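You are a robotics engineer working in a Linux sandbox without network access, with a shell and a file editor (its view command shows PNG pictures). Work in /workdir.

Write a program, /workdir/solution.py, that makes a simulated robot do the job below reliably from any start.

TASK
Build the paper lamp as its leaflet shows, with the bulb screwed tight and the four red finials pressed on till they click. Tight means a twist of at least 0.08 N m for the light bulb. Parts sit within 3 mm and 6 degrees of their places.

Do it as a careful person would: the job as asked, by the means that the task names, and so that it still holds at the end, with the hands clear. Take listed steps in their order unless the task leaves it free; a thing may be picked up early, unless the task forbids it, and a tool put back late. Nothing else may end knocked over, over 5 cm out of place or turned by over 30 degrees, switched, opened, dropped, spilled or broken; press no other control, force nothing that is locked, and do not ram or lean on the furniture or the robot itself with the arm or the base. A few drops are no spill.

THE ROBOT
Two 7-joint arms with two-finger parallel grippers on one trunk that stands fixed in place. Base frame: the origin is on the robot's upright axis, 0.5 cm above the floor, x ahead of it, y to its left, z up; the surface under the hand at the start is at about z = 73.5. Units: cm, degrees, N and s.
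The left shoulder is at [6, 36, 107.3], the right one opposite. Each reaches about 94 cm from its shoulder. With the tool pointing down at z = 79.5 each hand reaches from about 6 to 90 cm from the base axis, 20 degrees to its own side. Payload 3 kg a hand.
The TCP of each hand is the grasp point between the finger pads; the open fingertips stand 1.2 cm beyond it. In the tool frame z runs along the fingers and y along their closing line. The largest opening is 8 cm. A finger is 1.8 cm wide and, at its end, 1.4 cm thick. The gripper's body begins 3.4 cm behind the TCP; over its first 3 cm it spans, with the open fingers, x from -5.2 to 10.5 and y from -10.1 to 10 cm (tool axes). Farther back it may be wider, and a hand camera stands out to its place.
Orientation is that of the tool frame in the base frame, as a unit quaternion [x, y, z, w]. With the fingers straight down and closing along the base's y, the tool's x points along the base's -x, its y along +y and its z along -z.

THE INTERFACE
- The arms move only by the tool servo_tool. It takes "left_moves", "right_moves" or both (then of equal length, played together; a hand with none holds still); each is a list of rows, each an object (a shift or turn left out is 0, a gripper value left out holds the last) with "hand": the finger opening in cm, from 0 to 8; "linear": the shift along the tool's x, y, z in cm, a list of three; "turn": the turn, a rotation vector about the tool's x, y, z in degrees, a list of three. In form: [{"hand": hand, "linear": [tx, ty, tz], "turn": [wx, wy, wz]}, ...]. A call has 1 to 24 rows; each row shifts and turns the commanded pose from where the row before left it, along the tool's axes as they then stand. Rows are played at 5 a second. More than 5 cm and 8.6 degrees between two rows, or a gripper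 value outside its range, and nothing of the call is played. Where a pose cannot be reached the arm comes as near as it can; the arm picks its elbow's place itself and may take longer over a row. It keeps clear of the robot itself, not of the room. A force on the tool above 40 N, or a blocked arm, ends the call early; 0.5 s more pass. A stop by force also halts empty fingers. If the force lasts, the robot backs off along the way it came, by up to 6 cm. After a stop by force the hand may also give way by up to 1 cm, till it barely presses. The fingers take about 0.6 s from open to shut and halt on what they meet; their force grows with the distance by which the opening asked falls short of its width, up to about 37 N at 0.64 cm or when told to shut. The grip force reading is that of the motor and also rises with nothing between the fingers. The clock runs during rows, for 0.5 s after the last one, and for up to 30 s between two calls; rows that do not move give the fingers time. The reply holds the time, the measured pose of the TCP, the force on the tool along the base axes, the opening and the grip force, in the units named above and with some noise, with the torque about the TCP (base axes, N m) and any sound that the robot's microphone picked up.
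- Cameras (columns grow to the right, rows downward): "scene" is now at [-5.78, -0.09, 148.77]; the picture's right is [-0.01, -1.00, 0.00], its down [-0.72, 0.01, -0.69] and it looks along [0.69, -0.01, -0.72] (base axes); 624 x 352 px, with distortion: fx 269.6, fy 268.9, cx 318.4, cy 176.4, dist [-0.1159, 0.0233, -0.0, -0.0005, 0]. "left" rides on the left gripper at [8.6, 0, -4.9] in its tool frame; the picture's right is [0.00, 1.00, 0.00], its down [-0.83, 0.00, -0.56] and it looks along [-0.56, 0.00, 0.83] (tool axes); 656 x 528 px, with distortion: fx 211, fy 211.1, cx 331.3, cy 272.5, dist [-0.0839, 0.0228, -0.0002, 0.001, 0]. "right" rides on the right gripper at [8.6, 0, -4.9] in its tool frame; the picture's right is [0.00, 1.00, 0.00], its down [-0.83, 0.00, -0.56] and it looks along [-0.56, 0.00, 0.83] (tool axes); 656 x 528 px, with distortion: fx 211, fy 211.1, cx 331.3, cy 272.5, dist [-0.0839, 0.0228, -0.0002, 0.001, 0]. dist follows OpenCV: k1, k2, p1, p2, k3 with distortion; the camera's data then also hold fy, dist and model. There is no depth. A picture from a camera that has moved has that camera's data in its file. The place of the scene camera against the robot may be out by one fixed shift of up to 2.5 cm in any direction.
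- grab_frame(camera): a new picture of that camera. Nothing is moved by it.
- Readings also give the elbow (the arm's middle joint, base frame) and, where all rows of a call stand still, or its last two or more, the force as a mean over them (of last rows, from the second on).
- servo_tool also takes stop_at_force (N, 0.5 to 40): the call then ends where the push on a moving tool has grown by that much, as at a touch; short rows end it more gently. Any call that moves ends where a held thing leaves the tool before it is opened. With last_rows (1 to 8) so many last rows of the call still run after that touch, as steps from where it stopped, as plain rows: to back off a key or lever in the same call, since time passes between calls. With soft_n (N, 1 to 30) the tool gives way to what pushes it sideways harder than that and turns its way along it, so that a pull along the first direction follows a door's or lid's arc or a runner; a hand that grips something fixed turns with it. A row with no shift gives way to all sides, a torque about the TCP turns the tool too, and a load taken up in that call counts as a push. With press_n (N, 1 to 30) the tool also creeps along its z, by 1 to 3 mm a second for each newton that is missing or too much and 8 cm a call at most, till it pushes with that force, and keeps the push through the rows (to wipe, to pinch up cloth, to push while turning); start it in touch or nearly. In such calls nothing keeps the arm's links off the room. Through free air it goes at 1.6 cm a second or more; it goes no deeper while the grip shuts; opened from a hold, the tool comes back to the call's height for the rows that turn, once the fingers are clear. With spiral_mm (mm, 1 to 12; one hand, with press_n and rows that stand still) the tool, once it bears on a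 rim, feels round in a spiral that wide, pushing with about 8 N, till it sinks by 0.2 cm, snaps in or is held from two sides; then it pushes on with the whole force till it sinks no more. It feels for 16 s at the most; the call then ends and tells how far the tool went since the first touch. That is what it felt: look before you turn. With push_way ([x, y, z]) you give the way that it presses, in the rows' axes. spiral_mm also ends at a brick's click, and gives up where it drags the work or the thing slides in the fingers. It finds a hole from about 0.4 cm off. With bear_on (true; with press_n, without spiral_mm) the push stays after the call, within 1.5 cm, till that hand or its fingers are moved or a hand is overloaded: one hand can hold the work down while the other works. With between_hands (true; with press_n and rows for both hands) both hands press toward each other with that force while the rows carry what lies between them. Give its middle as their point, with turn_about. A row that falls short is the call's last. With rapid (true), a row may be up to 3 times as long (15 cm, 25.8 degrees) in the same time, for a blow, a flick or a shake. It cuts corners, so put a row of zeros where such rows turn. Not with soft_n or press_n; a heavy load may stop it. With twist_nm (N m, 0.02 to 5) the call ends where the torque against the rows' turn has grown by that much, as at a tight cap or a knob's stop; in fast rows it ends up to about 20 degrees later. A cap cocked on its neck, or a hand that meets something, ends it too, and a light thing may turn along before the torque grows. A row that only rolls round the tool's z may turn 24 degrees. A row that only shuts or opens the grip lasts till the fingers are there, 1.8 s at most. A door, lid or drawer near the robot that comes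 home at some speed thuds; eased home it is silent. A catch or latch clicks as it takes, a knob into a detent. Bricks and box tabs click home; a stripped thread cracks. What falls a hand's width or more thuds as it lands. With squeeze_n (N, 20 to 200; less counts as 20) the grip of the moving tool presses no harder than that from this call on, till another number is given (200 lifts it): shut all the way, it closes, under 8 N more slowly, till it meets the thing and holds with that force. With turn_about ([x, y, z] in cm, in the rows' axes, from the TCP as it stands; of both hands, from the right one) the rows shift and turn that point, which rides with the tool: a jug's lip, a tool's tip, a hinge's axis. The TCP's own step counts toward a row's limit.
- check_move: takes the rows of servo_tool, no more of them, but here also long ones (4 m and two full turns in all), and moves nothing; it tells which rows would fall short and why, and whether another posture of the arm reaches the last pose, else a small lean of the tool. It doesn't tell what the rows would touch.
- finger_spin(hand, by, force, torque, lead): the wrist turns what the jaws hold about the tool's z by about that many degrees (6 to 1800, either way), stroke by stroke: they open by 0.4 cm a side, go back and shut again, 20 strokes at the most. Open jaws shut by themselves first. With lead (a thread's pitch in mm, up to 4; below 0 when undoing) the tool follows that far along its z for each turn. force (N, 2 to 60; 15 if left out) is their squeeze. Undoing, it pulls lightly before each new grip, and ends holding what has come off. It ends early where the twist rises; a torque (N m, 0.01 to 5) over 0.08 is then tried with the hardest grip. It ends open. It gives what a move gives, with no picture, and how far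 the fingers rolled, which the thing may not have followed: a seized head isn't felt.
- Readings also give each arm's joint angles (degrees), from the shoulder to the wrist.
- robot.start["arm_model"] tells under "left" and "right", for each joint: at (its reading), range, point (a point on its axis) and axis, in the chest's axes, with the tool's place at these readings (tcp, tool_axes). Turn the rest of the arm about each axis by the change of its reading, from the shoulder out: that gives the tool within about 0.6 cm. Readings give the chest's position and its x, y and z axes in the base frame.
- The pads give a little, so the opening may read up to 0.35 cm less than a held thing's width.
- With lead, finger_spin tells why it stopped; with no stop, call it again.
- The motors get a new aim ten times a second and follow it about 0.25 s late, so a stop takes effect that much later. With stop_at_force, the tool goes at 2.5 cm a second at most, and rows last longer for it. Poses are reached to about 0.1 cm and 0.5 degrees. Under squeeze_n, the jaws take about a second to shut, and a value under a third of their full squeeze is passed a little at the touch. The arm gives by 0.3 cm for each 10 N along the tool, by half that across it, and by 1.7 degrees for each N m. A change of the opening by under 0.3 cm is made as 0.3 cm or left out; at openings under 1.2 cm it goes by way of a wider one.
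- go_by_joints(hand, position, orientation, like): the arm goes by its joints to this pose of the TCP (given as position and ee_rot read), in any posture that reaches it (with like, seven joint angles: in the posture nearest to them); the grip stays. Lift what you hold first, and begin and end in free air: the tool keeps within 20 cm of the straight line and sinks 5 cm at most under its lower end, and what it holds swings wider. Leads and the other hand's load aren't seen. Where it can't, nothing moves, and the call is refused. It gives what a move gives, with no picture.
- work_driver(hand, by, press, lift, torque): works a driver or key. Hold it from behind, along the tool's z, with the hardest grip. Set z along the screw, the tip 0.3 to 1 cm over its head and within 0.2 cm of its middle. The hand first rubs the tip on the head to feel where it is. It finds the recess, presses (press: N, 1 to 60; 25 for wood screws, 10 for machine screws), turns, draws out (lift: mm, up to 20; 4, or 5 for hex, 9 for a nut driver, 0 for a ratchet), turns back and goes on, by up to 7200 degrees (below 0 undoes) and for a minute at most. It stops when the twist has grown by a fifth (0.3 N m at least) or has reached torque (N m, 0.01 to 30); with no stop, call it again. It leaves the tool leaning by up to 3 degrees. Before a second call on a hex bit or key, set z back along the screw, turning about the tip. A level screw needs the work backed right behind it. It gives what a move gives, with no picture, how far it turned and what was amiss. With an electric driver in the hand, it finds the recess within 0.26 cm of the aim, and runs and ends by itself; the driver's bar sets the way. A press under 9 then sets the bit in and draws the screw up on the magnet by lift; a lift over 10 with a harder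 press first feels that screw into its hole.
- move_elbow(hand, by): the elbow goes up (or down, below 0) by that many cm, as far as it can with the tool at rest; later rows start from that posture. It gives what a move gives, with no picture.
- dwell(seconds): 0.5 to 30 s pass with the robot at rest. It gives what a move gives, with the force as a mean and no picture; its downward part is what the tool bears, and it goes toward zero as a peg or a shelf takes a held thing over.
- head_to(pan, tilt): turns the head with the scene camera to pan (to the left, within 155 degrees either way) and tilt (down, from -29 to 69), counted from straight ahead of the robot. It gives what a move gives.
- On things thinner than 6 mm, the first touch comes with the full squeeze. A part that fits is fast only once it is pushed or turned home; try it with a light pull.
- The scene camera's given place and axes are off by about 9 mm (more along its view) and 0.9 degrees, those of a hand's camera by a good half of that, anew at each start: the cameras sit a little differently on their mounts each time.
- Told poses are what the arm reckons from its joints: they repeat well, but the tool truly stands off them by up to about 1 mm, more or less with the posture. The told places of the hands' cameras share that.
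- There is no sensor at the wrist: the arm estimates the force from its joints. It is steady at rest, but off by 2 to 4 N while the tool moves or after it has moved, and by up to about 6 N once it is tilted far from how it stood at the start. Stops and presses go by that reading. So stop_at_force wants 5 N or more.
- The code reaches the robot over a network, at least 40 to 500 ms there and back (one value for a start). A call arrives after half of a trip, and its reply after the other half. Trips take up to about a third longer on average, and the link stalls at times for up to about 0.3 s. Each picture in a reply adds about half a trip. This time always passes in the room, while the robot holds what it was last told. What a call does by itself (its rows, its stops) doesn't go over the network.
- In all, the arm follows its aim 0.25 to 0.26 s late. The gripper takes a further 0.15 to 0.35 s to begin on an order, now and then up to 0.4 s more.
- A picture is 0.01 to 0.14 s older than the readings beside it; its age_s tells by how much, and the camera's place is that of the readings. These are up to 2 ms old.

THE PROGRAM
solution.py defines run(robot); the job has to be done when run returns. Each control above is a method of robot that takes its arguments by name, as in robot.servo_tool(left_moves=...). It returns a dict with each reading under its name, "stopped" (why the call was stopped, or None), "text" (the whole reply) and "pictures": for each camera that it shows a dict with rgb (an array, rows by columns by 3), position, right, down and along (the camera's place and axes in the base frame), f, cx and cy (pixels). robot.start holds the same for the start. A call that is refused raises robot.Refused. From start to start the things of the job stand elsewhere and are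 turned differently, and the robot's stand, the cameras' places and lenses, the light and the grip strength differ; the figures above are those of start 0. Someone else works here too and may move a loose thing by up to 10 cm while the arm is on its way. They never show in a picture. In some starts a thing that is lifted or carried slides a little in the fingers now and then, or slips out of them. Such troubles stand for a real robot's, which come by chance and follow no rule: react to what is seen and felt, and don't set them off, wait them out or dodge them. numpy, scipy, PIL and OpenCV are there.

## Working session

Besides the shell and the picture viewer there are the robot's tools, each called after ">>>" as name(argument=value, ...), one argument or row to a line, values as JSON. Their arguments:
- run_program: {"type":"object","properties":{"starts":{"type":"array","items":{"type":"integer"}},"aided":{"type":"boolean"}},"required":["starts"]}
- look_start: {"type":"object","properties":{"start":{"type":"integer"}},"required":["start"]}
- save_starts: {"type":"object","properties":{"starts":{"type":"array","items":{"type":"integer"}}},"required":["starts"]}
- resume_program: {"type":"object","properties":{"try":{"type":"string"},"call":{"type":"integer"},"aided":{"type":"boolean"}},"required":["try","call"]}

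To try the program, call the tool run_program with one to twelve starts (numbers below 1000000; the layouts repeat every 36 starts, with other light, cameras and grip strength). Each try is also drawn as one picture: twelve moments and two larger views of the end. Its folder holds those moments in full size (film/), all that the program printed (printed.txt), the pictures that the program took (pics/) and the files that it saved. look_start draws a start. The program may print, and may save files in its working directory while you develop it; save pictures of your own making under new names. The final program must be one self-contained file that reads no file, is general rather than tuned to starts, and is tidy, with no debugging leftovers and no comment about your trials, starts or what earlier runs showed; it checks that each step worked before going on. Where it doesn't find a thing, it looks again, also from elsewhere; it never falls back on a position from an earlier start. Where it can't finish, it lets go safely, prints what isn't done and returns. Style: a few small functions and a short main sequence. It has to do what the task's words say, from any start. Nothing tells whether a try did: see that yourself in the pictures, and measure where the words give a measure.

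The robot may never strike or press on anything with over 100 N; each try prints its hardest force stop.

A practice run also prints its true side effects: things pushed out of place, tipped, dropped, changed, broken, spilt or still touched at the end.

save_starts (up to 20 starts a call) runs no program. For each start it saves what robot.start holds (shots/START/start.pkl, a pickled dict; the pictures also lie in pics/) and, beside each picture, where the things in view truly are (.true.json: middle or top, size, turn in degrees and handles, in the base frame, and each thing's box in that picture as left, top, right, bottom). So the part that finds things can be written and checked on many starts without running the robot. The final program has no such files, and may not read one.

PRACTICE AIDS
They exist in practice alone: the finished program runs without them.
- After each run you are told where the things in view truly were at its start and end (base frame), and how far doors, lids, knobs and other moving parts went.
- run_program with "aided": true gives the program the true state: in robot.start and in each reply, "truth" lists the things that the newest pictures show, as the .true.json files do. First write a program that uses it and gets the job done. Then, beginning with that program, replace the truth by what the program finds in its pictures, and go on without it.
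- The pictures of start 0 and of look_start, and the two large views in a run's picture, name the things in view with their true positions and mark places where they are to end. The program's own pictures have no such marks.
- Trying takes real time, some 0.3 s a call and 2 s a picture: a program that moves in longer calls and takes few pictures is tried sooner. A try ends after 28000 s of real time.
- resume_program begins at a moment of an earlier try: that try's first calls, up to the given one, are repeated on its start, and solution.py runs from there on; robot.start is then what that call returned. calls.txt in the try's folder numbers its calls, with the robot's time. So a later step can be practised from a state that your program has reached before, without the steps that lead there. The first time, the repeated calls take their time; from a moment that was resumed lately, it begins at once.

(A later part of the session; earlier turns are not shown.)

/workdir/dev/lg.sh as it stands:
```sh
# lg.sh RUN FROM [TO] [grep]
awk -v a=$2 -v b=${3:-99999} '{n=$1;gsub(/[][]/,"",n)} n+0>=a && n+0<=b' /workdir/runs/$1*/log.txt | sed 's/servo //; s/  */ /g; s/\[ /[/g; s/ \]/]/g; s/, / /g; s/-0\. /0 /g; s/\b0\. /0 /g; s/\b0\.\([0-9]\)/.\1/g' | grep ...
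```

>>> run_program(
  starts=[8,9,12,24,0,16],
  aided=true,
)

```text
start 8: the program ran to its end; ended at 2423 s after 1202 calls; force stops 0; side effects: none; picture: runs/030_start8/film.png
truly, at the start (base frame, cm): lamp plinth middle [63.4, -15.4, 77.6], turned -104.0 degrees; grooved post middle [78.5, 14.9, 84.5], turned -104.0 degrees; grooved post middle [77.1, 8.9, 84.5], turned -14.0 degrees; grooved post middle [75.6, 2.9, 84.5], turned -14.0 degrees; grooved post middle [74.1, -3.2, 84.5], turned -104.0 degrees; paper panel middle [61.4, -32.1, 82.4], turned 166.0 degrees; paper panel middle [60.1, -37.6, 82.4], turned 166.0 degrees; paper panel middle [58.8, -43.0, 82.4], turned 166.0 degrees; paper panel middle [57.4, -48.5, 82.4], turned 166.0 degrees; top frame middle [58.1, 20.9, 75.7], turned 140.0 degrees; light bulb middle [86.6, 7.5, 75.6], turned 61.0 degrees; red finial middle [43.6, -10.8, 76.2], turned -74.0 degrees; red finial middle [47.9, -18.6, 76.2], turned 129.0 degrees; red finial middle [67.6, -39.3, 76.2], turned -132.0 degrees; red finial middle [34.7, -47.0, 76.2], turned -55.0 degrees; blue work board middle [59.6, -14.4, 75.3], turned -104.0 degrees
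truly, at the end (base frame, cm): lamp plinth middle [63.4, -15.4, 77.6], turned -104.0 degrees; grooved post middle [55.9, -19.9, 86.2], turned -14.0 degrees; grooved post middle [68.0, -22.9, 86.2], turned 77.0 degrees; grooved post middle [70.9, -10.8, 86.2], turned 165.0 degrees; grooved post middle [58.9, -7.9, 86.2], turned -15.0 degrees; paper panel middle [69.4, -16.8, 85.7], turned -104.0 degrees; paper panel middle [64.9, -9.4, 85.7], turned 166.0 degrees; paper panel middle [62.0, -21.4, 85.7], turned 166.0 degrees; paper panel middle [55.8, -44.9, 76.9], turned 179.0 degrees; top frame middle [58.1, 20.9, 75.7], turned 140.0 degrees; light bulb middle [63.4, -15.4, 81.9], turned -62.0 degrees; red finial middle [43.6, -10.7, 76.2], turned -74.0 degrees; red finial middle [47.9, -18.6, 76.2], turned 129.0 degrees; red finial middle [67.6, -39.3, 76.2], turned -132.0 degrees; red finial middle [34.7, -47.0, 76.2], turned -55.0 degrees; folded yellow t-shirt middle [46.0, -74.8, 77.1], turned -102.0 degrees
Trying again: the left hand has no clear way.
Trying again: the post is not in the right hand.
Trying again: the post is not in the left hand.
Trying again: the panel does not go in.
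Trying again: the panel does not go in.
Trying again: the panel is not in the right hand.
Trying again: no hand can bring a panel to its seat.
Trying again: no hand can bring a panel to its seat.
Trying again: no hand can bring a panel to its seat.
Trying again: no hand can bring a panel to its seat.
Trying again: no hand can bring a panel to its seat.
Trying again: no hand can bring a panel to its seat.
Trying again: no hand can bring a panel to its seat.
Stopping: no hand can bring a panel to its seat. Not done: panel, frame, finial.
END calls 1202 clock 2423 cpu 363

start 9: the program ran to its end; ended at 1204 s after 616 calls; force stops 0; side effects: none; picture: runs/030_start9/film.png
truly, at the start (base frame, cm): lamp plinth middle [75.6, 0.5, 77.8], turned -84.0 degrees; grooved post middle [79.6, 34.2, 84.7], turned -84.0 degrees; grooved post middle [80.2, 28.0, 84.7], turned 6.0 degrees; grooved post middle [80.9, 21.8, 84.7], turned 6.0 degrees; grooved post middle [81.6, 15.7, 84.7], turned -84.0 degrees; paper panel middle [79.4, -15.9, 82.6], turned -174.0 degrees; paper panel middle [80.0, -21.5, 82.6], turned -174.0 degrees; paper panel middle [80.6, -27.0, 82.6], turned -174.0 degrees; paper panel middle [81.2, -32.6, 82.6], turned -174.0 degrees; top frame middle [67.1, 34.7, 75.9], turned -81.0 degrees; light bulb middle [61.5, -11.2, 76.7], turned -145.0 degrees; red finial middle [57.2, -5.1, 76.4], turned 84.0 degrees; red finial middle [75.9, -35.6, 76.4], turned 127.0 degrees; red finial middle [65.8, -38.4, 76.4], turned -121.0 degrees; red finial middle [70.3, -10.5, 76.4], turned 21.0 degrees; blue work board middle [71.7, 0.1, 75.5], turned -84.0 degrees
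truly, at the end (base frame, cm): lamp plinth middle [75.6, 0.6, 77.8], turned -83.0 degrees; grooved post middle [68.7, 6.0, 86.4], turned -83.0 degrees; grooved post middle [82.5, -4.9, 86.4], turned 97.0 degrees; grooved post middle [70.1, -6.3, 86.4], turned 6.0 degrees; grooved post middle [81.0, 7.5, 86.4], turned -173.0 degrees; paper panel middle [81.8, 1.3, 85.9], turned -83.0 degrees; paper panel middle [76.3, -5.6, 85.9], turned -174.0 degrees; paper panel middle [74.9, 6.7, 85.9], turned -173.0 degrees; paper panel middle [69.4, -0.2, 85.9], turned -84.0 degrees; top frame middle [75.6, 0.5, 94.2], turned -173.0 degrees; red finial middle [81.0, 7.5, 96.1], turned -125.0 degrees; red finial middle [70.1, -6.3, 96.1], turned 99.0 degrees; red finial middle [68.7, 6.0, 96.1], turned -180.0 degrees; red finial middle [82.5, -4.9, 96.1], turned -39.0 degrees; folded yellow t-shirt middle [79.4, -61.3, 77.3], turned -83.0 degrees; folded yellow t-shirt middle [79.7, -60.9, 75.3], turned -85.0 degrees
The lamp is built.
END calls 616 clock 1204 cpu 99

start 12: the program ran to its end; ended at 1794 s after 994 calls; force stops 0; side effects: none; picture: runs/030_start12/film.png
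truly, at the start (base frame, cm): lamp plinth middle [72.7, -6.2, 78.4], turned -93.0 degrees; grooved post middle [82.0, 26.3, 85.3], turned -93.0 degrees; grooved post middle [81.7, 20.1, 85.3], turned -3.0 degrees; grooved post middle [81.4, 14.0, 85.3], turned -3.0 degrees; grooved post middle [81.0, 7.8, 85.3], turned -93.0 degrees; paper panel middle [73.8, -23.0, 83.3], turned 177.0 degrees; paper panel middle [73.5, -28.6, 83.3], turned 177.0 degrees; paper panel middle [73.2, -34.2, 83.3], turned 177.0 degrees; paper panel middle [72.9, -39.8, 83.3], turned 177.0 degrees; top frame middle [62.3, 26.6, 76.5], turned -58.0 degrees; light bulb middle [88.2, 25.2, 77.0], turned 64.0 degrees; red finial middle [77.1, -16.7, 77.0], turned -104.0 degrees; red finial middle [53.7, -15.7, 77.0], turned -10.0 degrees; red finial middle [54.4, -3.7, 77.0], turned -83.0 degrees; red finial middle [59.8, -42.3, 77.0], turned 37.0 degrees; blue work board middle [68.7, -6.0, 76.1], turned -93.0 degrees
truly, at the end (base frame, cm): lamp plinth middle [72.7, -6.2, 78.4], turned -93.0 degrees; grooved post middle [66.9, 0.3, 87.0], turned -94.0 degrees; grooved post middle [78.5, -12.8, 87.0], turned 86.0 degrees; grooved post middle [66.1, -12.0, 87.0], turned -3.0 degrees; grooved post middle [79.3, -0.4, 87.0], turned 177.0 degrees; paper panel middle [78.8, -6.6, 86.5], turned -94.0 degrees; paper panel middle [73.1, -0.1, 86.5], turned 176.0 degrees; paper panel middle [72.3, -12.4, 86.5], turned -4.0 degrees; paper panel middle [66.6, -5.8, 86.5], turned -94.0 degrees; top frame middle [72.7, -6.3, 94.8], turned 176.0 degrees; light bulb middle [72.7, -6.2, 82.8], turned 100.0 degrees; red finial middle [66.9, 0.3, 96.9], turned -163.0 degrees; red finial middle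 [78.5, -12.8, 96.8], turned -160.0 degrees; red finial middle [79.3, -0.5, 96.8], turned 127.0 degrees; red finial middle [66.1, -12.0, 96.8], turned 68.0 degrees; folded yellow t-shirt middle [66.5, -67.8, 78.0], turned -92.0 degrees
Trying again: no hand can bring a bulb to its seat.
The lamp is built.
END calls 994 clock 1794 cpu 284

start 24: the program ran to its end; ended at 1391 s after 831 calls; force stops 0; side effects: none; picture: runs/030_start24/film.png
truly, at the start (base frame, cm): lamp plinth middle [75.3, -11.4, 77.3], turned -91.0 degrees; grooved post middle [83.5, 21.4, 84.2], turned -91.0 degrees; grooved post middle [83.4, 15.2, 84.2], turned -1.0 degrees; grooved post middle [83.3, 9.0, 84.2], turned -1.0 degrees; grooved post middle [83.1, 2.8, 84.2], turned -91.0 degrees; paper panel middle [77.0, -28.2, 82.1], turned 179.0 degrees; paper panel middle [76.8, -33.8, 82.1], turned 179.0 degrees; paper panel middle [76.7, -39.4, 82.1], turned 179.0 degrees; paper panel middle [76.6, -45.0, 82.1], turned 179.0 degrees; top frame middle [65.2, 21.5, 75.3], turned 13.0 degrees; light bulb middle [55.0, -7.6, 75.9], turned 119.0 degrees; red finial middle [59.8, -3.6, 75.9], turned -54.0 degrees; red finial middle [67.5, -27.4, 75.9], turned -7.0 degrees; red finial middle [75.7, -46.7, 75.9], turned -154.0 degrees; red finial middle [74.8, -22.9, 75.9], turned 78.0 degrees; blue work board middle [71.3, -11.3, 75.0], turned -91.0 degrees
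truly, at the end (base frame, cm): lamp plinth middle [75.3, -11.4, 77.3], turned -91.0 degrees; grooved post middle [69.0, -17.5, 85.9], turned 0.0 degrees; grooved post middle [69.3, -5.1, 85.9], turned -91.0 degrees; grooved post middle [81.7, -5.3, 85.9], turned 178.0 degrees; paper panel middle [81.5, -11.5, 85.4], turned -91.0 degrees; paper panel middle [75.5, -5.2, 85.4], turned 179.0 degrees; paper panel middle [69.1, -11.2, 85.4], turned -91.0 degrees; top frame middle [75.3, -11.4, 93.6], turned 89.0 degrees; red finial middle [81.7, -5.3, 95.7], turned 15.0 degrees; red finial middle [81.4, -17.7, 95.6], turned -97.0 degrees; red finial middle [69.0, -17.5, 95.6], turned 177.0 degrees; red finial middle [69.3, -5.1, 95.6], turned -72.0 degrees; folded yellow t-shirt middle [71.1, -73.2, 76.8], turned -90.0 degrees; folded yellow t-shirt middle [71.4, -72.8, 74.7], turned -93.0 degrees
Trying again: the right hand has no clear way.
Trying again: no hand can bring a finial to its seat.
The lamp is built.
END calls 831 clock 1391 cpu 161

start 0: the program ran to its end; ended at 1096 s after 561 calls; force stops 0; side effects: none; picture: runs/030_start0/film.png
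truly, at the start (base frame, cm): lamp plinth middle [64.8, 0.0, 77.1], turned -159.0 degrees; grooved post middle [78.5, 37.3, 84.0], turned -82.0 degrees; grooved post middle [79.4, 31.2, 84.0], turned 8.0 degrees; grooved post middle [80.3, 25.1, 84.0], turned 8.0 degrees; grooved post middle [81.2, 18.9, 84.0], turned -82.0 degrees; paper panel middle [80.2, -12.7, 81.9], turned -172.0 degrees; paper panel middle [81.0, -18.2, 81.9], turned -172.0 degrees; paper panel middle [81.8, -23.8, 81.9], turned -172.0 degrees; paper panel middle [82.6, -29.3, 81.9], turned -172.0 degrees; top frame middle [63.2, 39.7, 75.1], turned -44.0 degrees; light bulb middle [70.4, 24.2, 75.9], turned 82.0 degrees; red finial middle [72.1, 18.1, 75.7], turned 120.0 degrees; red finial middle [61.1, -16.3, 75.7], turned -156.0 degrees; red finial middle [64.3, -34.2, 75.7], turned 90.0 degrees; red finial middle [87.3, -12.9, 75.7], turned -81.0 degrees; blue work board middle [71.8, 3.0, 74.8], turned -82.0 degrees
truly, at the end (base frame, cm): lamp plinth middle [64.8, 0.0, 77.1], turned -159.0 degrees; grooved post middle [56.8, 3.5, 85.7], turned -69.0 degrees; grooved post middle [61.3, -8.0, 85.7], turned 21.0 degrees; grooved post middle [68.4, 8.0, 85.7], turned -158.0 degrees; grooved post middle [72.8, -3.6, 85.7], turned 111.0 degrees; paper panel middle [70.6, 2.2, 85.2], turned -69.0 degrees; paper panel middle [67.1, -5.7, 85.2], turned -159.0 degrees; paper panel middle [62.6, 5.7, 85.2], turned -159.0 degrees; paper panel middle [59.0, -2.2, 85.2], turned -69.0 degrees; top frame middle [64.8, 0.0, 93.4], turned -69.0 degrees; red finial middle [68.4, 8.0, 95.4], turned 133.0 degrees; red finial middle [72.9, -3.6, 95.5], turned 127.0 degrees; red finial middle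 [56.8, 3.5, 95.5], turned 44.0 degrees; red finial middle [61.3, -8.0, 95.4], turned 142.0 degrees; folded yellow t-shirt middle [81.8, -58.1, 76.6], turned -81.0 degrees; folded yellow t-shirt middle [82.0, -57.6, 74.5], turned -83.0 degrees
The lamp is built.
END calls 561 clock 1096 cpu 84

start 16: the program ran to its end; ended at 1034 s after 603 calls; force stops 0; side effects: none; picture: runs/030_start16/film.png
truly, at the start (base frame, cm): lamp plinth middle [62.8, -12.5, 77.4], turned -102.0 degrees; grooved post middle [77.2, 18.1, 84.3], turned -102.0 degrees; grooved post middle [75.8, 12.1, 84.3], turned -12.0 degrees; grooved post middle [74.5, 6.0, 84.3], turned -12.0 degrees; grooved post middle [73.2, 0.0, 84.3], turned -102.0 degrees; paper panel middle [61.2, -29.3, 82.2], turned 168.0 degrees; paper panel middle [60.0, -34.8, 82.2], turned 168.0 degrees; paper panel middle [58.8, -40.2, 82.2], turned 168.0 degrees; paper panel middle [57.6, -45.7, 82.2], turned 168.0 degrees; top frame middle [53.7, 17.1, 75.5], turned 179.0 degrees; light bulb middle [47.3, -10.8, 76.3], turned -77.0 degrees; red finial middle [72.0, -17.7, 76.0], turned -6.0 degrees; red finial middle [38.0, -31.7, 76.0], turned -44.0 degrees; red finial middle [42.6, -42.9, 76.0], turned -79.0 degrees; red finial middle [45.1, -18.2, 76.0], turned -159.0 degrees; blue work board middle [58.9, -11.6, 75.1], turned -102.0 degrees
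truly, at the end (base frame, cm): lamp plinth middle [62.8, -12.5, 77.4], turned -103.0 degrees; grooved post middle [55.4, -17.2, 86.0], turned -13.0 degrees; grooved post middle [67.5, -19.9, 86.0], turned 77.0 degrees; grooved post middle [58.1, -5.1, 86.0], turned -103.0 degrees; grooved post middle [70.2, -7.8, 86.0], turned 168.0 degrees; paper panel middle [68.9, -13.8, 85.5], turned -102.0 degrees; paper panel middle [61.5, -18.5, 85.5], turned 167.0 degrees; paper panel middle [56.7, -11.1, 85.5], turned -103.0 degrees; top frame middle [62.8, -12.5, 93.8], turned -102.0 degrees; light bulb middle [62.8, -12.5, 81.7], turned 37.0 degrees; red finial middle [70.2, -7.8, 95.8], turned 25.0 degrees; red finial middle [58.1, -5.1, 95.8], turned 48.0 degrees; red finial middle [55.4, -17.2, 95.8], turned 98.0 degrees; red finial middle [67.6, -19.9, 95.9], turned -43.0 degrees; folded yellow t-shirt middle [46.7, -72.3, 77.0], turned -101.0 degrees; folded yellow t-shirt middle [47.1, -72.0, 74.9], turned -104.0 degrees
Trying again: the bulb is not where it was.
Trying again: the panel is not in the right hand.
The lamp is built.
END calls 603 clock 1034 cpu 130
```

```bash
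cd /workdir; ls runs | tail -14 | tr '\n' ' '; python3 dev/ev.py 030 | cut -c1-260 | head -60; sh dev/lg.sh 030_start8 0 700 "=====|TROUBLE" | cut -c1-150; pgrep -fa plantest | head -3
```

```text
027_start6 027_start7 028_start0 028_start10 028_start14 028_start15 028_start16 028_start4 030_start0 030_start12 030_start16 030_start24 030_start8 030_start9 0: [92]#60pli.23 [400]#141finH.31(1.0,8) snap15 snap15 [500]#188finH.57(1.2,4) snap15 snap15
8: [69]#56posH.42(1.1,8) [83]#83posH.32(1.6,8) [199]#139bulH.30(0.0,0) 
   [199] TROUBLE the left hand has no clear way  bulb@199l15/59x2 [312]thud [312]row 13 (right): the held thi { 
   [313] TROUBLE the post is not in the right hand  [356]#289posH.31(0.3,4) [357]row 8 (left): the held thing   
   [358] TROUBLE the post is not in the left hand  [563]#395posH.21(0.3,6) [595]#432posH.26(1.0,1) 
   [816] TROUBLE the panel does not go in  pane@679r2/0x13 
   [952] TROUBLE the panel does not go in  pane@816r0/0x13 [1074]row 11 (right): the held thi   
   [1075] TROUBLE the panel is not in the right hand  
   [1090] TROUBLE no hand can bring a panel to its seat  
   [1105] TROUBLE no hand can bring a panel to its seat  
   [1120] TROUBLE no hand can bring a panel to its seat  
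   [1135] TROUBLE no hand can bring a panel to its seat  
   [1150] TROUBLE no hand can bring a panel to its seat  
   [1165] TROUBLE no hand can bring a panel to its seat  
   [1180] TROUBLE no hand can bring a panel to its seat  
   [1195] TROUBLE no hand can bring a panel to its seat  pane@952r2/0x12
9: [99]#61bulH.34(0.7,5) [453]#174finH.46(0.9,2) [462]#201finH.15(0.8,2) snap15 snap15 [546]#246finH.22(0.2,0) snap15 snap15
12: 
   [166] TROUBLE no hand can bring a bulb to its seat  [244]#159bulH.39(0.4,1) [363]#212posH.25(0.4,1) [607]#298posH.18(0.1,3) [635]#332posH.17(0.3,2) [650]#359posH.14(0.2,1) [811]#424fraH.32(0.5,1) [816]#454fraH.17(0.5,1) snap15 snap15 snap15 snap15
16: [76]#57finH.37(0.2,0) [97]#88bul.21 
   [97] TROUBLE the bulb is not where it was  [133]#159bulH.53(0.6,7) [138]#189bulH.33(0.4,14) [285]row 2 (right): the held thin   
   [286] TROUBLE the panel is not in the right hand  [435]#309fraH.52(0.4,1) snap15 [504]#354finH.34(0.6,2) snap15 snap15 snap15
24: [147]#189bulH.36(0.3,2) [152]#218bulH.33(0.3,2) [446]LEANT forearm7 
   [448] TROUBLE the right hand has no clear way  [613]#359fraH.44(0.5,1) fram@577l10/10x2 snap15 snap15 snap15 
   [746] TROUBLE no hand can bring a finial to its seat  snap15
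[59] ===== post@59l40/50* [11.45 26.77 .19] -> [.23 -11.08 1.2] grasp [0 .5 15.7 -90. -40. 0.]
[91] ===== post@91l40/50* [11.43 32.95 .19] -> [3.12 17.57 1.2] grasp [-.5 0 15.7 0 -40. 0.]
[122] ===== post@122l50/40* [11.49 20.6 .12] -> [-15.68 4.68 1.2] grasp [0 .6 15.6 -90. -50. 0.]
[153] ===== post@153r30/60* [11.52 14.38 .15] -> [-4.01 -18.65 1.2] grasp [0 -.4 15.8 90. -30. 0.]
[186] ===== bulb@186l15/9* [24.13 26.48 .39] -> [-7.84 -2.26 .72] grasp [-.3 0 4.8 -136.8 62. 46.8]
[199] TROUBLE the left hand has no clear way ['transfer' 'insert' 'travel' 'go' 'route']
[199] ===== bulb@199l15/59 [24.22 27.1 8.3] -> [4.06 0 4.48] grasp [-.1 .2 4.9 -152.4 52.3 33.5]
[233] ===== post@233l50/40 [.28 -11.18 1.19] -> [-2.09 6.22 1.88] grasp [0 .5 15.7 -90. -40. 0.]
[263] ===== post@263l40/50 [-15.59 4.76 1.18] -> [10.32 6.23 1.85] grasp [0 .6 15.6 -90. -50. 0.]
[293] ===== post@293r60/30 [-3.99 -18.59 1.17] -> [10.28 -6.14 1.85] grasp [0 -.4 15.8 90. -30. 0.]
[313] TROUBLE the post is not in the right hand ['follow' 'move' 'play' 'call' 'check_load']
[337] ===== post@337l50/40 [3.26 17.58 1.17] -> [10.28 -6.14 1.85] grasp [-.5 0 15.7 0 -40. 0.]
[358] TROUBLE the post is not in the left hand ['follow' 'move' 'play' 'call' 'check_load']
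[381] ===== post@381l30/30* [-12.23 -16.23 1.22] -> [-10.38 -.45 1.2] grasp [0 .6 4.6 -90. 60. 180.]
[408] ===== post@408r40/50 [-10.44 -.36 1.22] -> [-2.15 -6.03 1.86] grasp [0 .6 15.6 -90. -50. 0.]
[445] ===== post@445l40/50* [3.32 12.5 1.19] -> [11.5 14.4 .1] grasp [.6 0 15.6 180. -50. 0.]
[482] ===== post@482r0/0 [-2.26 6.16 1.84] -> [10.04 -6.29 1.81] grasp [0 0 15.7 0 0 0.]
[516] ===== post@516r0/0 [-2.41 -6.26 1.79] -> [-2.4 6.18 1.8] grasp [0 0 15.7 90. 0 0.]
[541] ===== post@541r0/0 [10.18 6.17 1.88] -> [10.04 6.16 1.78] grasp [0 0 15.7 0 0 0.]
[571] ===== post@571r10/10 [11.55 14.39 .12] -> [-2.33 -6.29 1.77] grasp [0 0 15.7 0 10. 0.]
[598] ===== pane@598r10/10 [6.02 -16.52 -.02] -> [10.03 -.01 3.21] grasp [0 0 14.1 0 -10. 0.]
[625] ===== pane@625r2/0 [6.05 -22.09 -.01] -> [3.79 6.18 3.24] grasp [0 0 14.1 0 0 0.]
[652] ===== pane@652r2/0 [6.03 -27.7 -.05] -> [3.83 -6.21 3.23] grasp [0 0 14.1 0 0 0.]
[679] ===== pane@679r2/0 [6.05 -33.3 -.03] -> [-2.38 .04 3.2] grasp [0 0 14.1 0 0 0.]
```

```bash
cd /workdir; ls; ls dev; ls runs | tail -20; wc -l src/*; grep -h -E "FAIL|!" dev/all.txt dev/p1.txt dev/p2.txt | head -20
```

```text
dev
pics
runs
shots
solution.py
src
start0
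M5.pkl
all.txt
ba.py
base0.py
build.py
bulbs.pkl
c1.py
c2.py
c3.py
c4.py
c5.py
cal.pkl
col.py
e1.py
e10.py
e11.py
e2.py
e3.py
e4.py
e5.py
e6.py
e7.py
e8.py
e9.py
ed.py
er.py
ev.py
f_with_draw_near.txt
fv.py
g1.py
geo.py
h1.py
kin.py
lay.py
lf.py
lg.sh
m.png
m1.py
m2.py
m3.py
m4.py
m5.py
m6.py
m7.py
mk.py
ml.npy
mont.py
off.py
p1.txt
p2.txt
p3.py
p4.py
p5.py
p6.py
p7.py
plantest.py
pt.sh
s1.py
s2.py
s3.py
s4.py
s5.py
s6.py
sh1.py
show.sh
sl.py
t_collect.py
t_drop.py
t_fine.py
t_gb.py
t_grid.py
t_p.py
t_x.py
tail.py
tr.py
truth.py
v1.py
w12.pkl
w20.pkl
w23.pkl
w8.pkl
w9.pkl
z.png
027_start13
027_start14
027_start15
027_start2
027_start3
027_start5
027_start6
027_start7
028_start0
028_start10
028_start14
028_start15
028_start16
028_start4
030_start0
030_start12
030_start16
030_start24
030_start8
030_start9
  276 src/a_model.py
  136 src/b_arm.py
  258 src/c_plan.py
  260 src/d_see.py
  116 src/e_find.py
  235 src/f_handle.py
 1281 total
```

```bash
cd /workdir; cat src/a_model.py src/b_arm.py
```

```text
"""Builds the paper lamp on its plinth: bulb, four posts, four panels, top frame, four finials.

Every thing has a known shape and a pose that is fitted to the hand cameras' pictures. The same
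shapes tell which grasps and ways are clear. Poses are 4 x 4 matrices; units are cm and degrees.
"""
import re
from collections import namedtuple
from copy import copy
from functools import cache
from itertools import product

import cv2
import numpy as np
from numpy.linalg import inv, norm
from scipy.spatial import KDTree
from scipy.spatial.transform import Rotation

RANDOM = np.random.default_rng(0)


class Trouble(Exception):
    """A step did not work."""


# ---------------------------------------------------------------- poses

def pose(x=0, y=0, z=0, yaw=0, pitch=0, roll=0):
    T = np.eye(4)
    T[:3, :3] = Rotation.from_euler("ZYX", [yaw, pitch, roll], degrees=True).as_matrix()
    T[:3, 3] = x, y, z
    return T


def apply(T, points):
    return np.asarray(points) @ T[..., :3, :3].swapaxes(-1, -2) + T[..., None, :3, 3]


def raised(T, height):
    T = T.copy()
    T[..., 2, 3] += height
    return T


def between(a, b, share):
    change = inv(a) @ b
    part = pose(*share * change[:3, 3])
    part[:3, :3] = Rotation.from_rotvec(share * turn_of(change), degrees=True).as_matrix()
    return a @ part


def turn_of(T):
    return Rotation.from_matrix(T[:3, :3]).as_rotvec(degrees=True)


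def unit(v):
    return v / (norm(v, axis=-1, keepdims=True) + 1e-12)


def dot(a, b):
    return (a * b).sum(-1)


def across(v, axis):
    """The direction nearest to v that is square to the axis."""
    return unit(v - dot(v, unit(axis))[..., None] * unit(axis))


UP = np.array([0, 0, 1])
DOWN = pose(pitch=180)
QUARTERS = [pose(yaw=a) for a in (0, 90, 180, 270)]


# ---------------------------------------------------------------- shapes

class Shape:
    """Boxes that block and hide; sharp edges (point, direction, weight); round skin (point, normal)."""

    def __init__(self):
        self.boxes, self.edges, self.skin = [], np.zeros((0, 7)), np.zeros((0, 6))

    def solid(self, half_x, half_y, low, high, x=0, y=0):
        self.boxes.append(np.array([[x - half_x, y - half_y, low], [x + half_x, y + half_y, high]]))
        return self

    def line(self, a, b):
        way = np.subtract(b, a)
        steps = np.linspace(0, 1, 2 * int(norm(way) / 0.2) + 3)[1::2, None]
        weight = min(1, 3 / norm(way))
        self.edges = np.r_[self.edges, np.c_[a + steps * way, 0 * steps + [*unit(way), weight]]]

    def outline(self, corners, *levels):
        for a, b in zip(corners, np.roll(corners, 1, 0)):
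            for z in levels:
                self.line([*a, z], [*b, z])
            if len(levels) > 1:
                self.line([*a, levels[0]], [*a, levels[1]])
        return self

    def box(self, half_x, half_y, low, high, x=0, y=0):
        self.outline(rectangle(half_x, half_y, x, y), low, high)
        return self.solid(half_x, half_y, low, high, x, y)

    def turned(self, heights, radii):
        slants = np.arctan2(-np.diff(radii), np.diff(heights))
        knots = np.c_[np.repeat(radii, 2)[1:-1], np.repeat(heights, 2)[1:-1], np.repeat(slants, 2)]
        r, z, slant = np.concatenate([np.linspace(a, b, int(norm(b - a) / 0.08) + 1, endpoint=False)
                                      for a, b in zip(knots, knots[1:])]).T
        out, up = np.cos(slant), np.sin(slant)
        self.skin = np.concatenate([np.c_[x * r, y * r, z, x * out, y * out, up] for x, y in circle(1, count=72)])
        return self

    @property
    def core(self):
        """Points well inside the boxes."""
        return np.array([0.4 * np.array(corner) + 0.6 * box.mean(0) for box in self.boxes for corner in product(*box.T)])

    @cache
    def cloud(self, gap):
        """Points all over the boxes, at most gap apart."""
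        axes = [[np.linspace(a, b, int((b - a) / gap) + 2) for a, b in box.T] for box in self.boxes]
        return np.array([p for box, grid in zip(self.boxes, axes) for p in product(*grid)
                         if (p == box).any()])


def rectangle(half_x, half_y, x=0, y=0):
    return np.array([[1, 1], [-1, 1], [-1, -1], [1, -1]]) * [half_x, half_y] + [x, y]


def circle(radius, x=0, y=0, count=32):
    angles = np.arange(count) * 2 * np.pi / count
    return np.c_[x + radius * np.cos(angles), y + radius * np.sin(angles)]


@cache
def fingers(opening):
    shape = Shape()
    for side in (1, -1):
        shape.solid(0.9, 0.7, -0.6, 1.2, y=side * (opening / 2 + 0.7))
        shape.solid(1.05, 1.3, -3.7, -1.2, y=side * (opening / 2 + 1.3))
    return shape


def kit_shapes():
    board = Shape().box(17, 38, TABLE, 0).box(2.4, 12.4, 0, 1.5, 11.5, 23.7)
    board.box(0.7, 10.95, 0, 1.6, 2.5, -24.9).box(0.7, 10.95, 0, 1.6, 9.5, -24.9)
    board.solid(1.8, 1.8, 0, 1.6, -5, 13.5).outline(circle(1.8, -5, 13.5), 1.6)
    plinth = Shape().box(9, 9, 0, 1.36).box(8.4, 8.4, 1.36, 3.2).solid(1.5, 1.5, 3.2, 5.16)
    plinth.outline(circle(0.87), 5.16).outline(circle(1.62), 5.16)
    frame = Shape().outline(rectangle(7.8, 7.8), 0, 1.4).outline(rectangle(4.6, 4.6), 0, 1.4)
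    for x, y in rectangle(PITCH, PITCH):
        plinth.outline(rectangle(0.735, 0.735, x, y), 3.2)
        frame.outline(circle(0.52, x, y), 1.4)
    for side in (PITCH, -PITCH):
        frame.solid(1.6, 7.8, 0, 1.4, x=side).solid(7.8, 1.6, 0, 1.4, y=side)
    groove = [[1.2, -1.2], [1.2, -0.38], [0.7, -0.38], [0.7, 0.38], [1.2, 0.38]]
    post = Shape().box(0.7, 0.7, 0, 1.4).solid(0.4, 0.4, 16.4, 18.9)
    for half_x, half_y, x, y in [(0.95, 0.95, -0.25, -0.25), (0.41, 0.41, 0.79, 0.79),
                                 (1.2, 0.41, 0, -0.79), (0.41, 1.2, -0.79, 0)]:
        post.solid(half_x, half_y, 1.4, 16.4, x, y)
    post.outline([[-1.2, -1.2], *groove, [1.2, 1.2], *np.flip(groove)], 1.4, 16.4)
    post.turned([16.4, 18.6, 18.9], [0.45, 0.45, 0.27])
    bulb = Shape().solid(0.8, 0.8, 0, 3.2).solid(1.5, 1.5, 3.2, 6.3)
    bulb.turned([0, 0.15, 1.75, 1.85, 2.8, 4, 4.7, 5.5, 6.23, 6.58],
                [0, 0.7, 0.75, 0.85, 1.12, 1.75, 1.84, 1.72, 1.17, 0])
    finial = Shape().solid(1, 1, 0, 2.4)
    finial.turned([0, 0.03, 1.35, 1.7, 2, 2.25, 2.4, 2.5], [0.9, 1.05, 1.09, 1, 0.83, 0.58, 0.3, 0])
    leaflet = Shape().outline(rectangle(14.85, 21, x=14.85), 0)
    for x in np.arange(1.5, 30, 3):
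        leaflet.solid(1.6, 21.5, -1, 0, x=x)
    return dict(board=board, plinth=plinth, frame=frame, post=post, bulb=bulb, finial=finial,
                panel=Shape().box(5.45, 0.3, 0, 14.9), leaflet=leaflet,
                wall=Shape().solid(70, 5, 0, 100, y=WALL + 5))


def grasps(holds, yaws, leans=range(-60, 61, 10), backs=(0,)):
    """Tool poses in a part's frame: each hold, turned round the part, leaning and drawn back."""
    turned = [pose(yaw=yaw) @ hold for hold, yaw in product(holds, yaws)]
    leaning = [pose(pitch=lean) @ pose(z=back) @ DOWN for lean, back in product(leans, backs)]
    return [a @ b for a, b in product(turned, leaning)]


TABLE = -0.9    # the table's top, from the board's top
WALL = 59       # the wall on the left, from the board's middle
PITCH = 6.2     # from the lamp's middle to a post's, along either side
SHAPES = kit_shapes()
HAND = (Shape().solid(2.3, 10.4, -7, -3.6).solid(3.2, 10.4, -11, -7).solid(1.1, 1.7, -8, -4.4, x=-4.1)
        .solid(4.5, 9, -20, -11.5))
HAND_POINTS = np.r_[HAND.cloud(2), Shape().solid(1.8, 2.2, -9, -4.1, x=9.3).cloud(2)]
ROUND, SQUARE = range(0, 360, 15), range(0, 360, 90)

GRASPS = dict(
    bulb=grasps([pose(z=4.75, roll=a) for a in range(-40, 41, 20)], ROUND, range(-100, 101, 10), [0.3])
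    + grasps([pose(z=3.3, roll=77)], ROUND, ROUND, [0.3]),
    post=grasps([pose(z=15.7)], SQUARE) + grasps([pose(z=15.1)], SQUARE, range(-90, 91, 10), [0.8])
    + grasps([pose(z=z) for z in (5, 9, 13)], SQUARE, (60, 90, 120), [0.7]),
    panel=grasps([pose(x, 0, z) for x in (0, -2, 2, -4.4, 4.4) for z in (14.1, 14.8)], (0, 180)),
    frame=grasps([pose(0, y, z) for y in (PITCH, -PITCH) for z in (1.4, 1.7)], SQUARE),
    finial=grasps([pose(x, 0, 1.45) for x in (0, -0.5, 0.5)], range(0, 360, 10), range(-60, 61, 5), (0, 0.85)))

# The parts in the leaflet's order. A part's origin is the end that goes in first, over `depth` cm.
# Each seat lists its equivalent poses on the plinth; `lying` is how the part lies on the board.
Kind = namedtuple("Kind", "width squeeze middle depth lying seats")
KINDS = dict(
    bulb=Kind(3.6, 20, 4.75, 0.8, pose(z=1.83, pitch=76.5) @ pose(z=-4.75),
              [[pose(z=4.45, yaw=a) for a in ROUND[::2]]]),
    post=Kind(2.4, 200, 8.9, 1.4, pose(-8.9, 0, 1.2, pitch=90),
              [[q @ pose(-PITCH, -PITCH, 1.8)] for q in QUARTERS]),
    panel=Kind(0.58, 200, 7.45, 15, pose(7.45, 0, 0.3, -90, 0, 90),
               [[q @ pose(0, PITCH, 3.2, a) for a in (0, 180)] for q in QUARTERS]),
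    frame=Kind(3.2, 200, 0.7, 2.5, pose(), [[raised(q, 18.2) for q in QUARTERS]]),
    finial=Kind(2.1, 200, 1.2, 0.9, pose(),
                [[q @ pose(PITCH, PITCH, 19.8, a) for a in ROUND[::2]] for q in QUARTERS]))
RACKS = dict(post=[pose(11.5, 14.4 + 6.2 * i, 0.1) for i in range(4)],
             panel=[pose(6, -16.5 - 5.6 * i) for i in range(4)])


class Thing:
    """A shape, or a place for one, that rides on a base: the board, the plinth, a hand or none."""

    def __init__(self, name, local, base=None):
        self.name, self.shape, self.kind = name, SHAPES[name], KINDS.get(name)
        self.local, self.base = local, base
        self.lost = self.done = False

    @property
    def T(self):
        return self.base.T @ self.local if self.base else self.local

    @property
    def middle(self):
        return self.T[:3, 3] + self.T[:3, 2] * (self.kind.middle if self.kind else 0)

    @property
    def upright(self):
        return self.T[2, 2] > 0.97

    @property
    def held(self):
        return isinstance(self.base, Arm)

    @property
    def seated(self):
        return bool(self.base) and self.base.name == "plinth"

    def width(self, grasp):
        """How wide it is between the jaws; only the bulb is ever taken end to end."""
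        return np.where(abs(grasp[..., 2, 1]) > 0.9, 6.5, self.kind.width)

    def put(self, T, base=None):
        self.local, self.base = inv(base.T) @ T if base else T, base

    def pivot(self):
        """The frame in which its pose is corrected: the hand's, or a level one at its foot or middle."""
        if self.held:
            return self.base.T
        x, y, _ = self.T[:3, 1]
        return pose(*self.T[:3, 3] if self.upright else self.middle, np.degrees(np.arctan2(-x, y)))


class World:
    """The arms, and the things as they were last seen."""

    def __init__(self, robot):
        reading, self.sounds = dict(robot.start), set()
        self.arms = [Arm(robot, reading, self.sounds, name, side) for name, side in (("left", 1), ("right", -1))]
        self.board, self.plinth = Thing("board", pose(60, 0, 75)), Thing("plinth", pose(60, 0, 75))
        self.things = [self.board, Thing("wall", pose(), self.board)]
        self.things += [Thing(name, T, self.board) for name in RACKS for T in RACKS[name]]

    def named(self, name):
        return [thing for thing in self.things if thing.name == name]

    def on_board(self, T):
        return (inv(self.board.T) @ T)[..., :3, 3]


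# ---------------------------------------------------------------- arms

UPPER_ARM, FOREARM = 32.7, 39.3
UNDERARM = np.array([(*point, side) for side in np.linspace(-5.5, 12.5, 7)
                     for point in [*circle(5.2, count=12)[4:8], *product(range(0, 30, 3), [5.2])]])
Limb = namedtuple("Limb", "wrist elbow inward span bend")    # inward: from the tool's axis to the wrist


class Arm:
    def __init__(self, robot, reading, sounds, name, side):
        self.robot, self.reading, self.sounds, self.name, self.side = robot, reading, sounds, name, side
        self.shoulder = np.array([6, 36 * side, 107.3])
        self.load, self.opening, self.parked = None, self.width, False
        self.aim, self.readings = self.T, 1
        self.told_mount = inv(self.T) @ camera_pose(reading["pictures"][name])
        self.mount = self.told_mount

    @property
    def T(self):
        T = pose(*self.reading[self.name + "_position"])
        T[:3, :3] = Rotation.from_quat(self.reading[self.name + "_ee_rot"]).as_matrix()
        return T

    @property
    def width(self):
        return self.reading[self.name + "_grip_width"]

    def limb(self, position, axis):
        """How the arm stands, with its elbow upright, for a tool's position and pointing axis."""
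        hub, bend = position - 20.7 * axis, 1
        back = self.shoulder - hub + 20 * UP
        for _ in range(3):
            inward = across(back, axis)
            wrist = hub + 8.8 * inward
            out = wrist - self.shoulder
            span = norm(out, axis=-1, keepdims=True)
            along = ((span ** 2 + UPPER_ARM ** 2 - FOREARM ** 2) / (2 * span)).clip(-UPPER_ARM, UPPER_ARM)
            elbow = self.shoulder + along * unit(out) + np.sqrt(UPPER_ARM ** 2 - along ** 2) * across(UP, out)
            over = across(UP + unit(out * [1, 1, 0]), elbow - wrist)
            back, bend = unit(elbow - wrist) + 0.2 * over, np.minimum(bend, -dot(axis, over))
        return Limb(wrist, elbow, inward, span[..., 0], bend)

    def posture(self, T):
        """Position, pointing axis and last joint's angle: what changes evenly in a move."""
        inward = self.limb(T[..., :3, 3], T[..., :3, 2]).inward
        roll = self.side * np.degrees(np.arctan2(dot(inward, T[..., :3, 1]), dot(inward, T[..., :3, 0])))
        return np.concatenate([T[..., :3, 3], T[..., :3, 2], ((roll + 225) % 360 - 225)[..., None]], -1)

    def tool(self, posture):
        position, axis = posture[..., :3], unit(posture[..., 3:6])
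        inward, roll = self.limb(position, axis).inward, np.radians(self.side * posture[..., 6:])
        x = np.cos(roll) * inward - np.sin(roll) * np.cross(axis, inward)
        T = np.tile(np.eye(4), (*x.shape[:-1], 1, 1))
        T[..., :3, :] = np.stack([x, np.cross(axis, x), axis, position], -1)
        return T

    def strain(self, T):
        """Grows to 1 where the arm is stretched or folded, its wrist straight or its last joint at an end."""
        limb, roll = self.limb(T[..., :3, 3], T[..., :3, 2]), self.posture(T)[..., 6]
        return np.max([(abs(limb.span - 50) - 11.5) / 10, (0.62 - limb.bend) / 0.2, (abs(roll + 45) - 102) / 60], 0)

    def forearm(self, T):
        """Points under the wrist and the forearm, and points round the elbow."""
        wrist, elbow, inward, _, _ = self.limb(T[..., :3, 3], T[..., :3, 2])
        back, hinge = unit(elbow - 8 * UP - wrist), np.cross(T[..., :3, 2], inward)
        under = UNDERARM @ np.stack([back, unit(np.cross(back, hinge)), -self.side * hinge], -2)
        return wrist[..., None, :] + under, elbow[..., None, :] + np.c_[circle(10.5, count=12), [0] * 12]

    def tips(self):
        """Points on the fingers and on what they hold, in the tool's frame."""
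        points = fingers(self.opening).cloud(1)
        return np.r_[points, apply(self.load.local, self.load.shape.cloud(1.5))] if self.load else points

    def call(self, control, **arguments):
        """Rows go on from the commanded pose; this keeps track of it, averaging over the readings."""
        try:
            reply = getattr(self.robot, control)(**arguments)
        except self.robot.Refused as refusal:
            self.aim = self.T
            raise Trouble(f"the {self.name} arm refuses: {refusal}") from None
        self.reading.update(reply)
        self.sounds.update(re.findall(r"\w+", str(reply.get("heard", ""))))
        miss = inv(self.aim) @ self.T
        followed = not reply["stopped"] and norm(miss[:3, 3]) < 0.3 and norm(turn_of(miss)) < 1.2
        self.readings = min(self.readings + 1, 5) if followed and control == "servo_tool" else 1
        self.aim = between(self.aim, self.T, 1 / self.readings)
        self.check_load()
        return reply

    def check_load(self):
        part = self.load
        if part and abs(self.width - self.opening) > 0.1 + 0.25 * self.opening ** 0.5:
            part.put(part.T)
            part.lost, self.load = True, None
            self.grip(max(self.opening, self.width) + PLAY)
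            raise Trouble(f"the {part.name} is not in the {self.name} hand")

    def play(self, poses, **options):
        """One row for each pose."""
        for start in range(0, len(poses), 24):
            rows = []
            for T in poses[start:start + 24]:
                change, self.aim = inv(self.aim) @ T, T
                rows.append(dict(linear=change[:3, 3].tolist(), turn=turn_of(change).tolist()))
            reply = self.call("servo_tool", **{self.name + "_moves": rows}, **options)
            if reply["stopped"] or not np.allclose(self.aim, T, atol=[0.005] * 3 + [0.2]):
                break
        return reply

    def move(self, *poses, step=4.6, **options):
        """Goes straight from pose to pose, in rows of at most step cm."""
        path = []
        for a, b in zip((self.aim, *poses), poses):
            count = int(max(norm((b - a)[:3, 3]) / step, norm(turn_of(inv(a) @ b)) / 8.2)) + 1
            path += [between(a, b, (i + 1) / count) for i in range(count)]
        return self.play(path + path[-1:], **options)

    def grip(self, opening, squeeze=200):
        self.call("servo_tool", **{self.name + "_moves": [dict(hand=float(min(opening, 8)))]}, squeeze_n=squeeze)
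        self.opening = self.width

    def look(self):
        """A new view. Its camera pose also tells the tool's pose, more finely than the readings."""
        picture = self.robot.grab_frame(camera=self.name)["pictures"][self.name]
        T = camera_pose(picture) @ inv(self.told_mount)
        self.reading[self.name + "_position"] = T[:3, 3]
        self.reading[self.name + "_ee_rot"] = Rotation.from_matrix(T[:3, :3]).as_quat()
        return View(self, picture)


def camera_pose(picture):
    T = np.eye(4)
    T[:3] = np.transpose([picture[key] for key in ("right", "down", "along", "position")])
    return T
```

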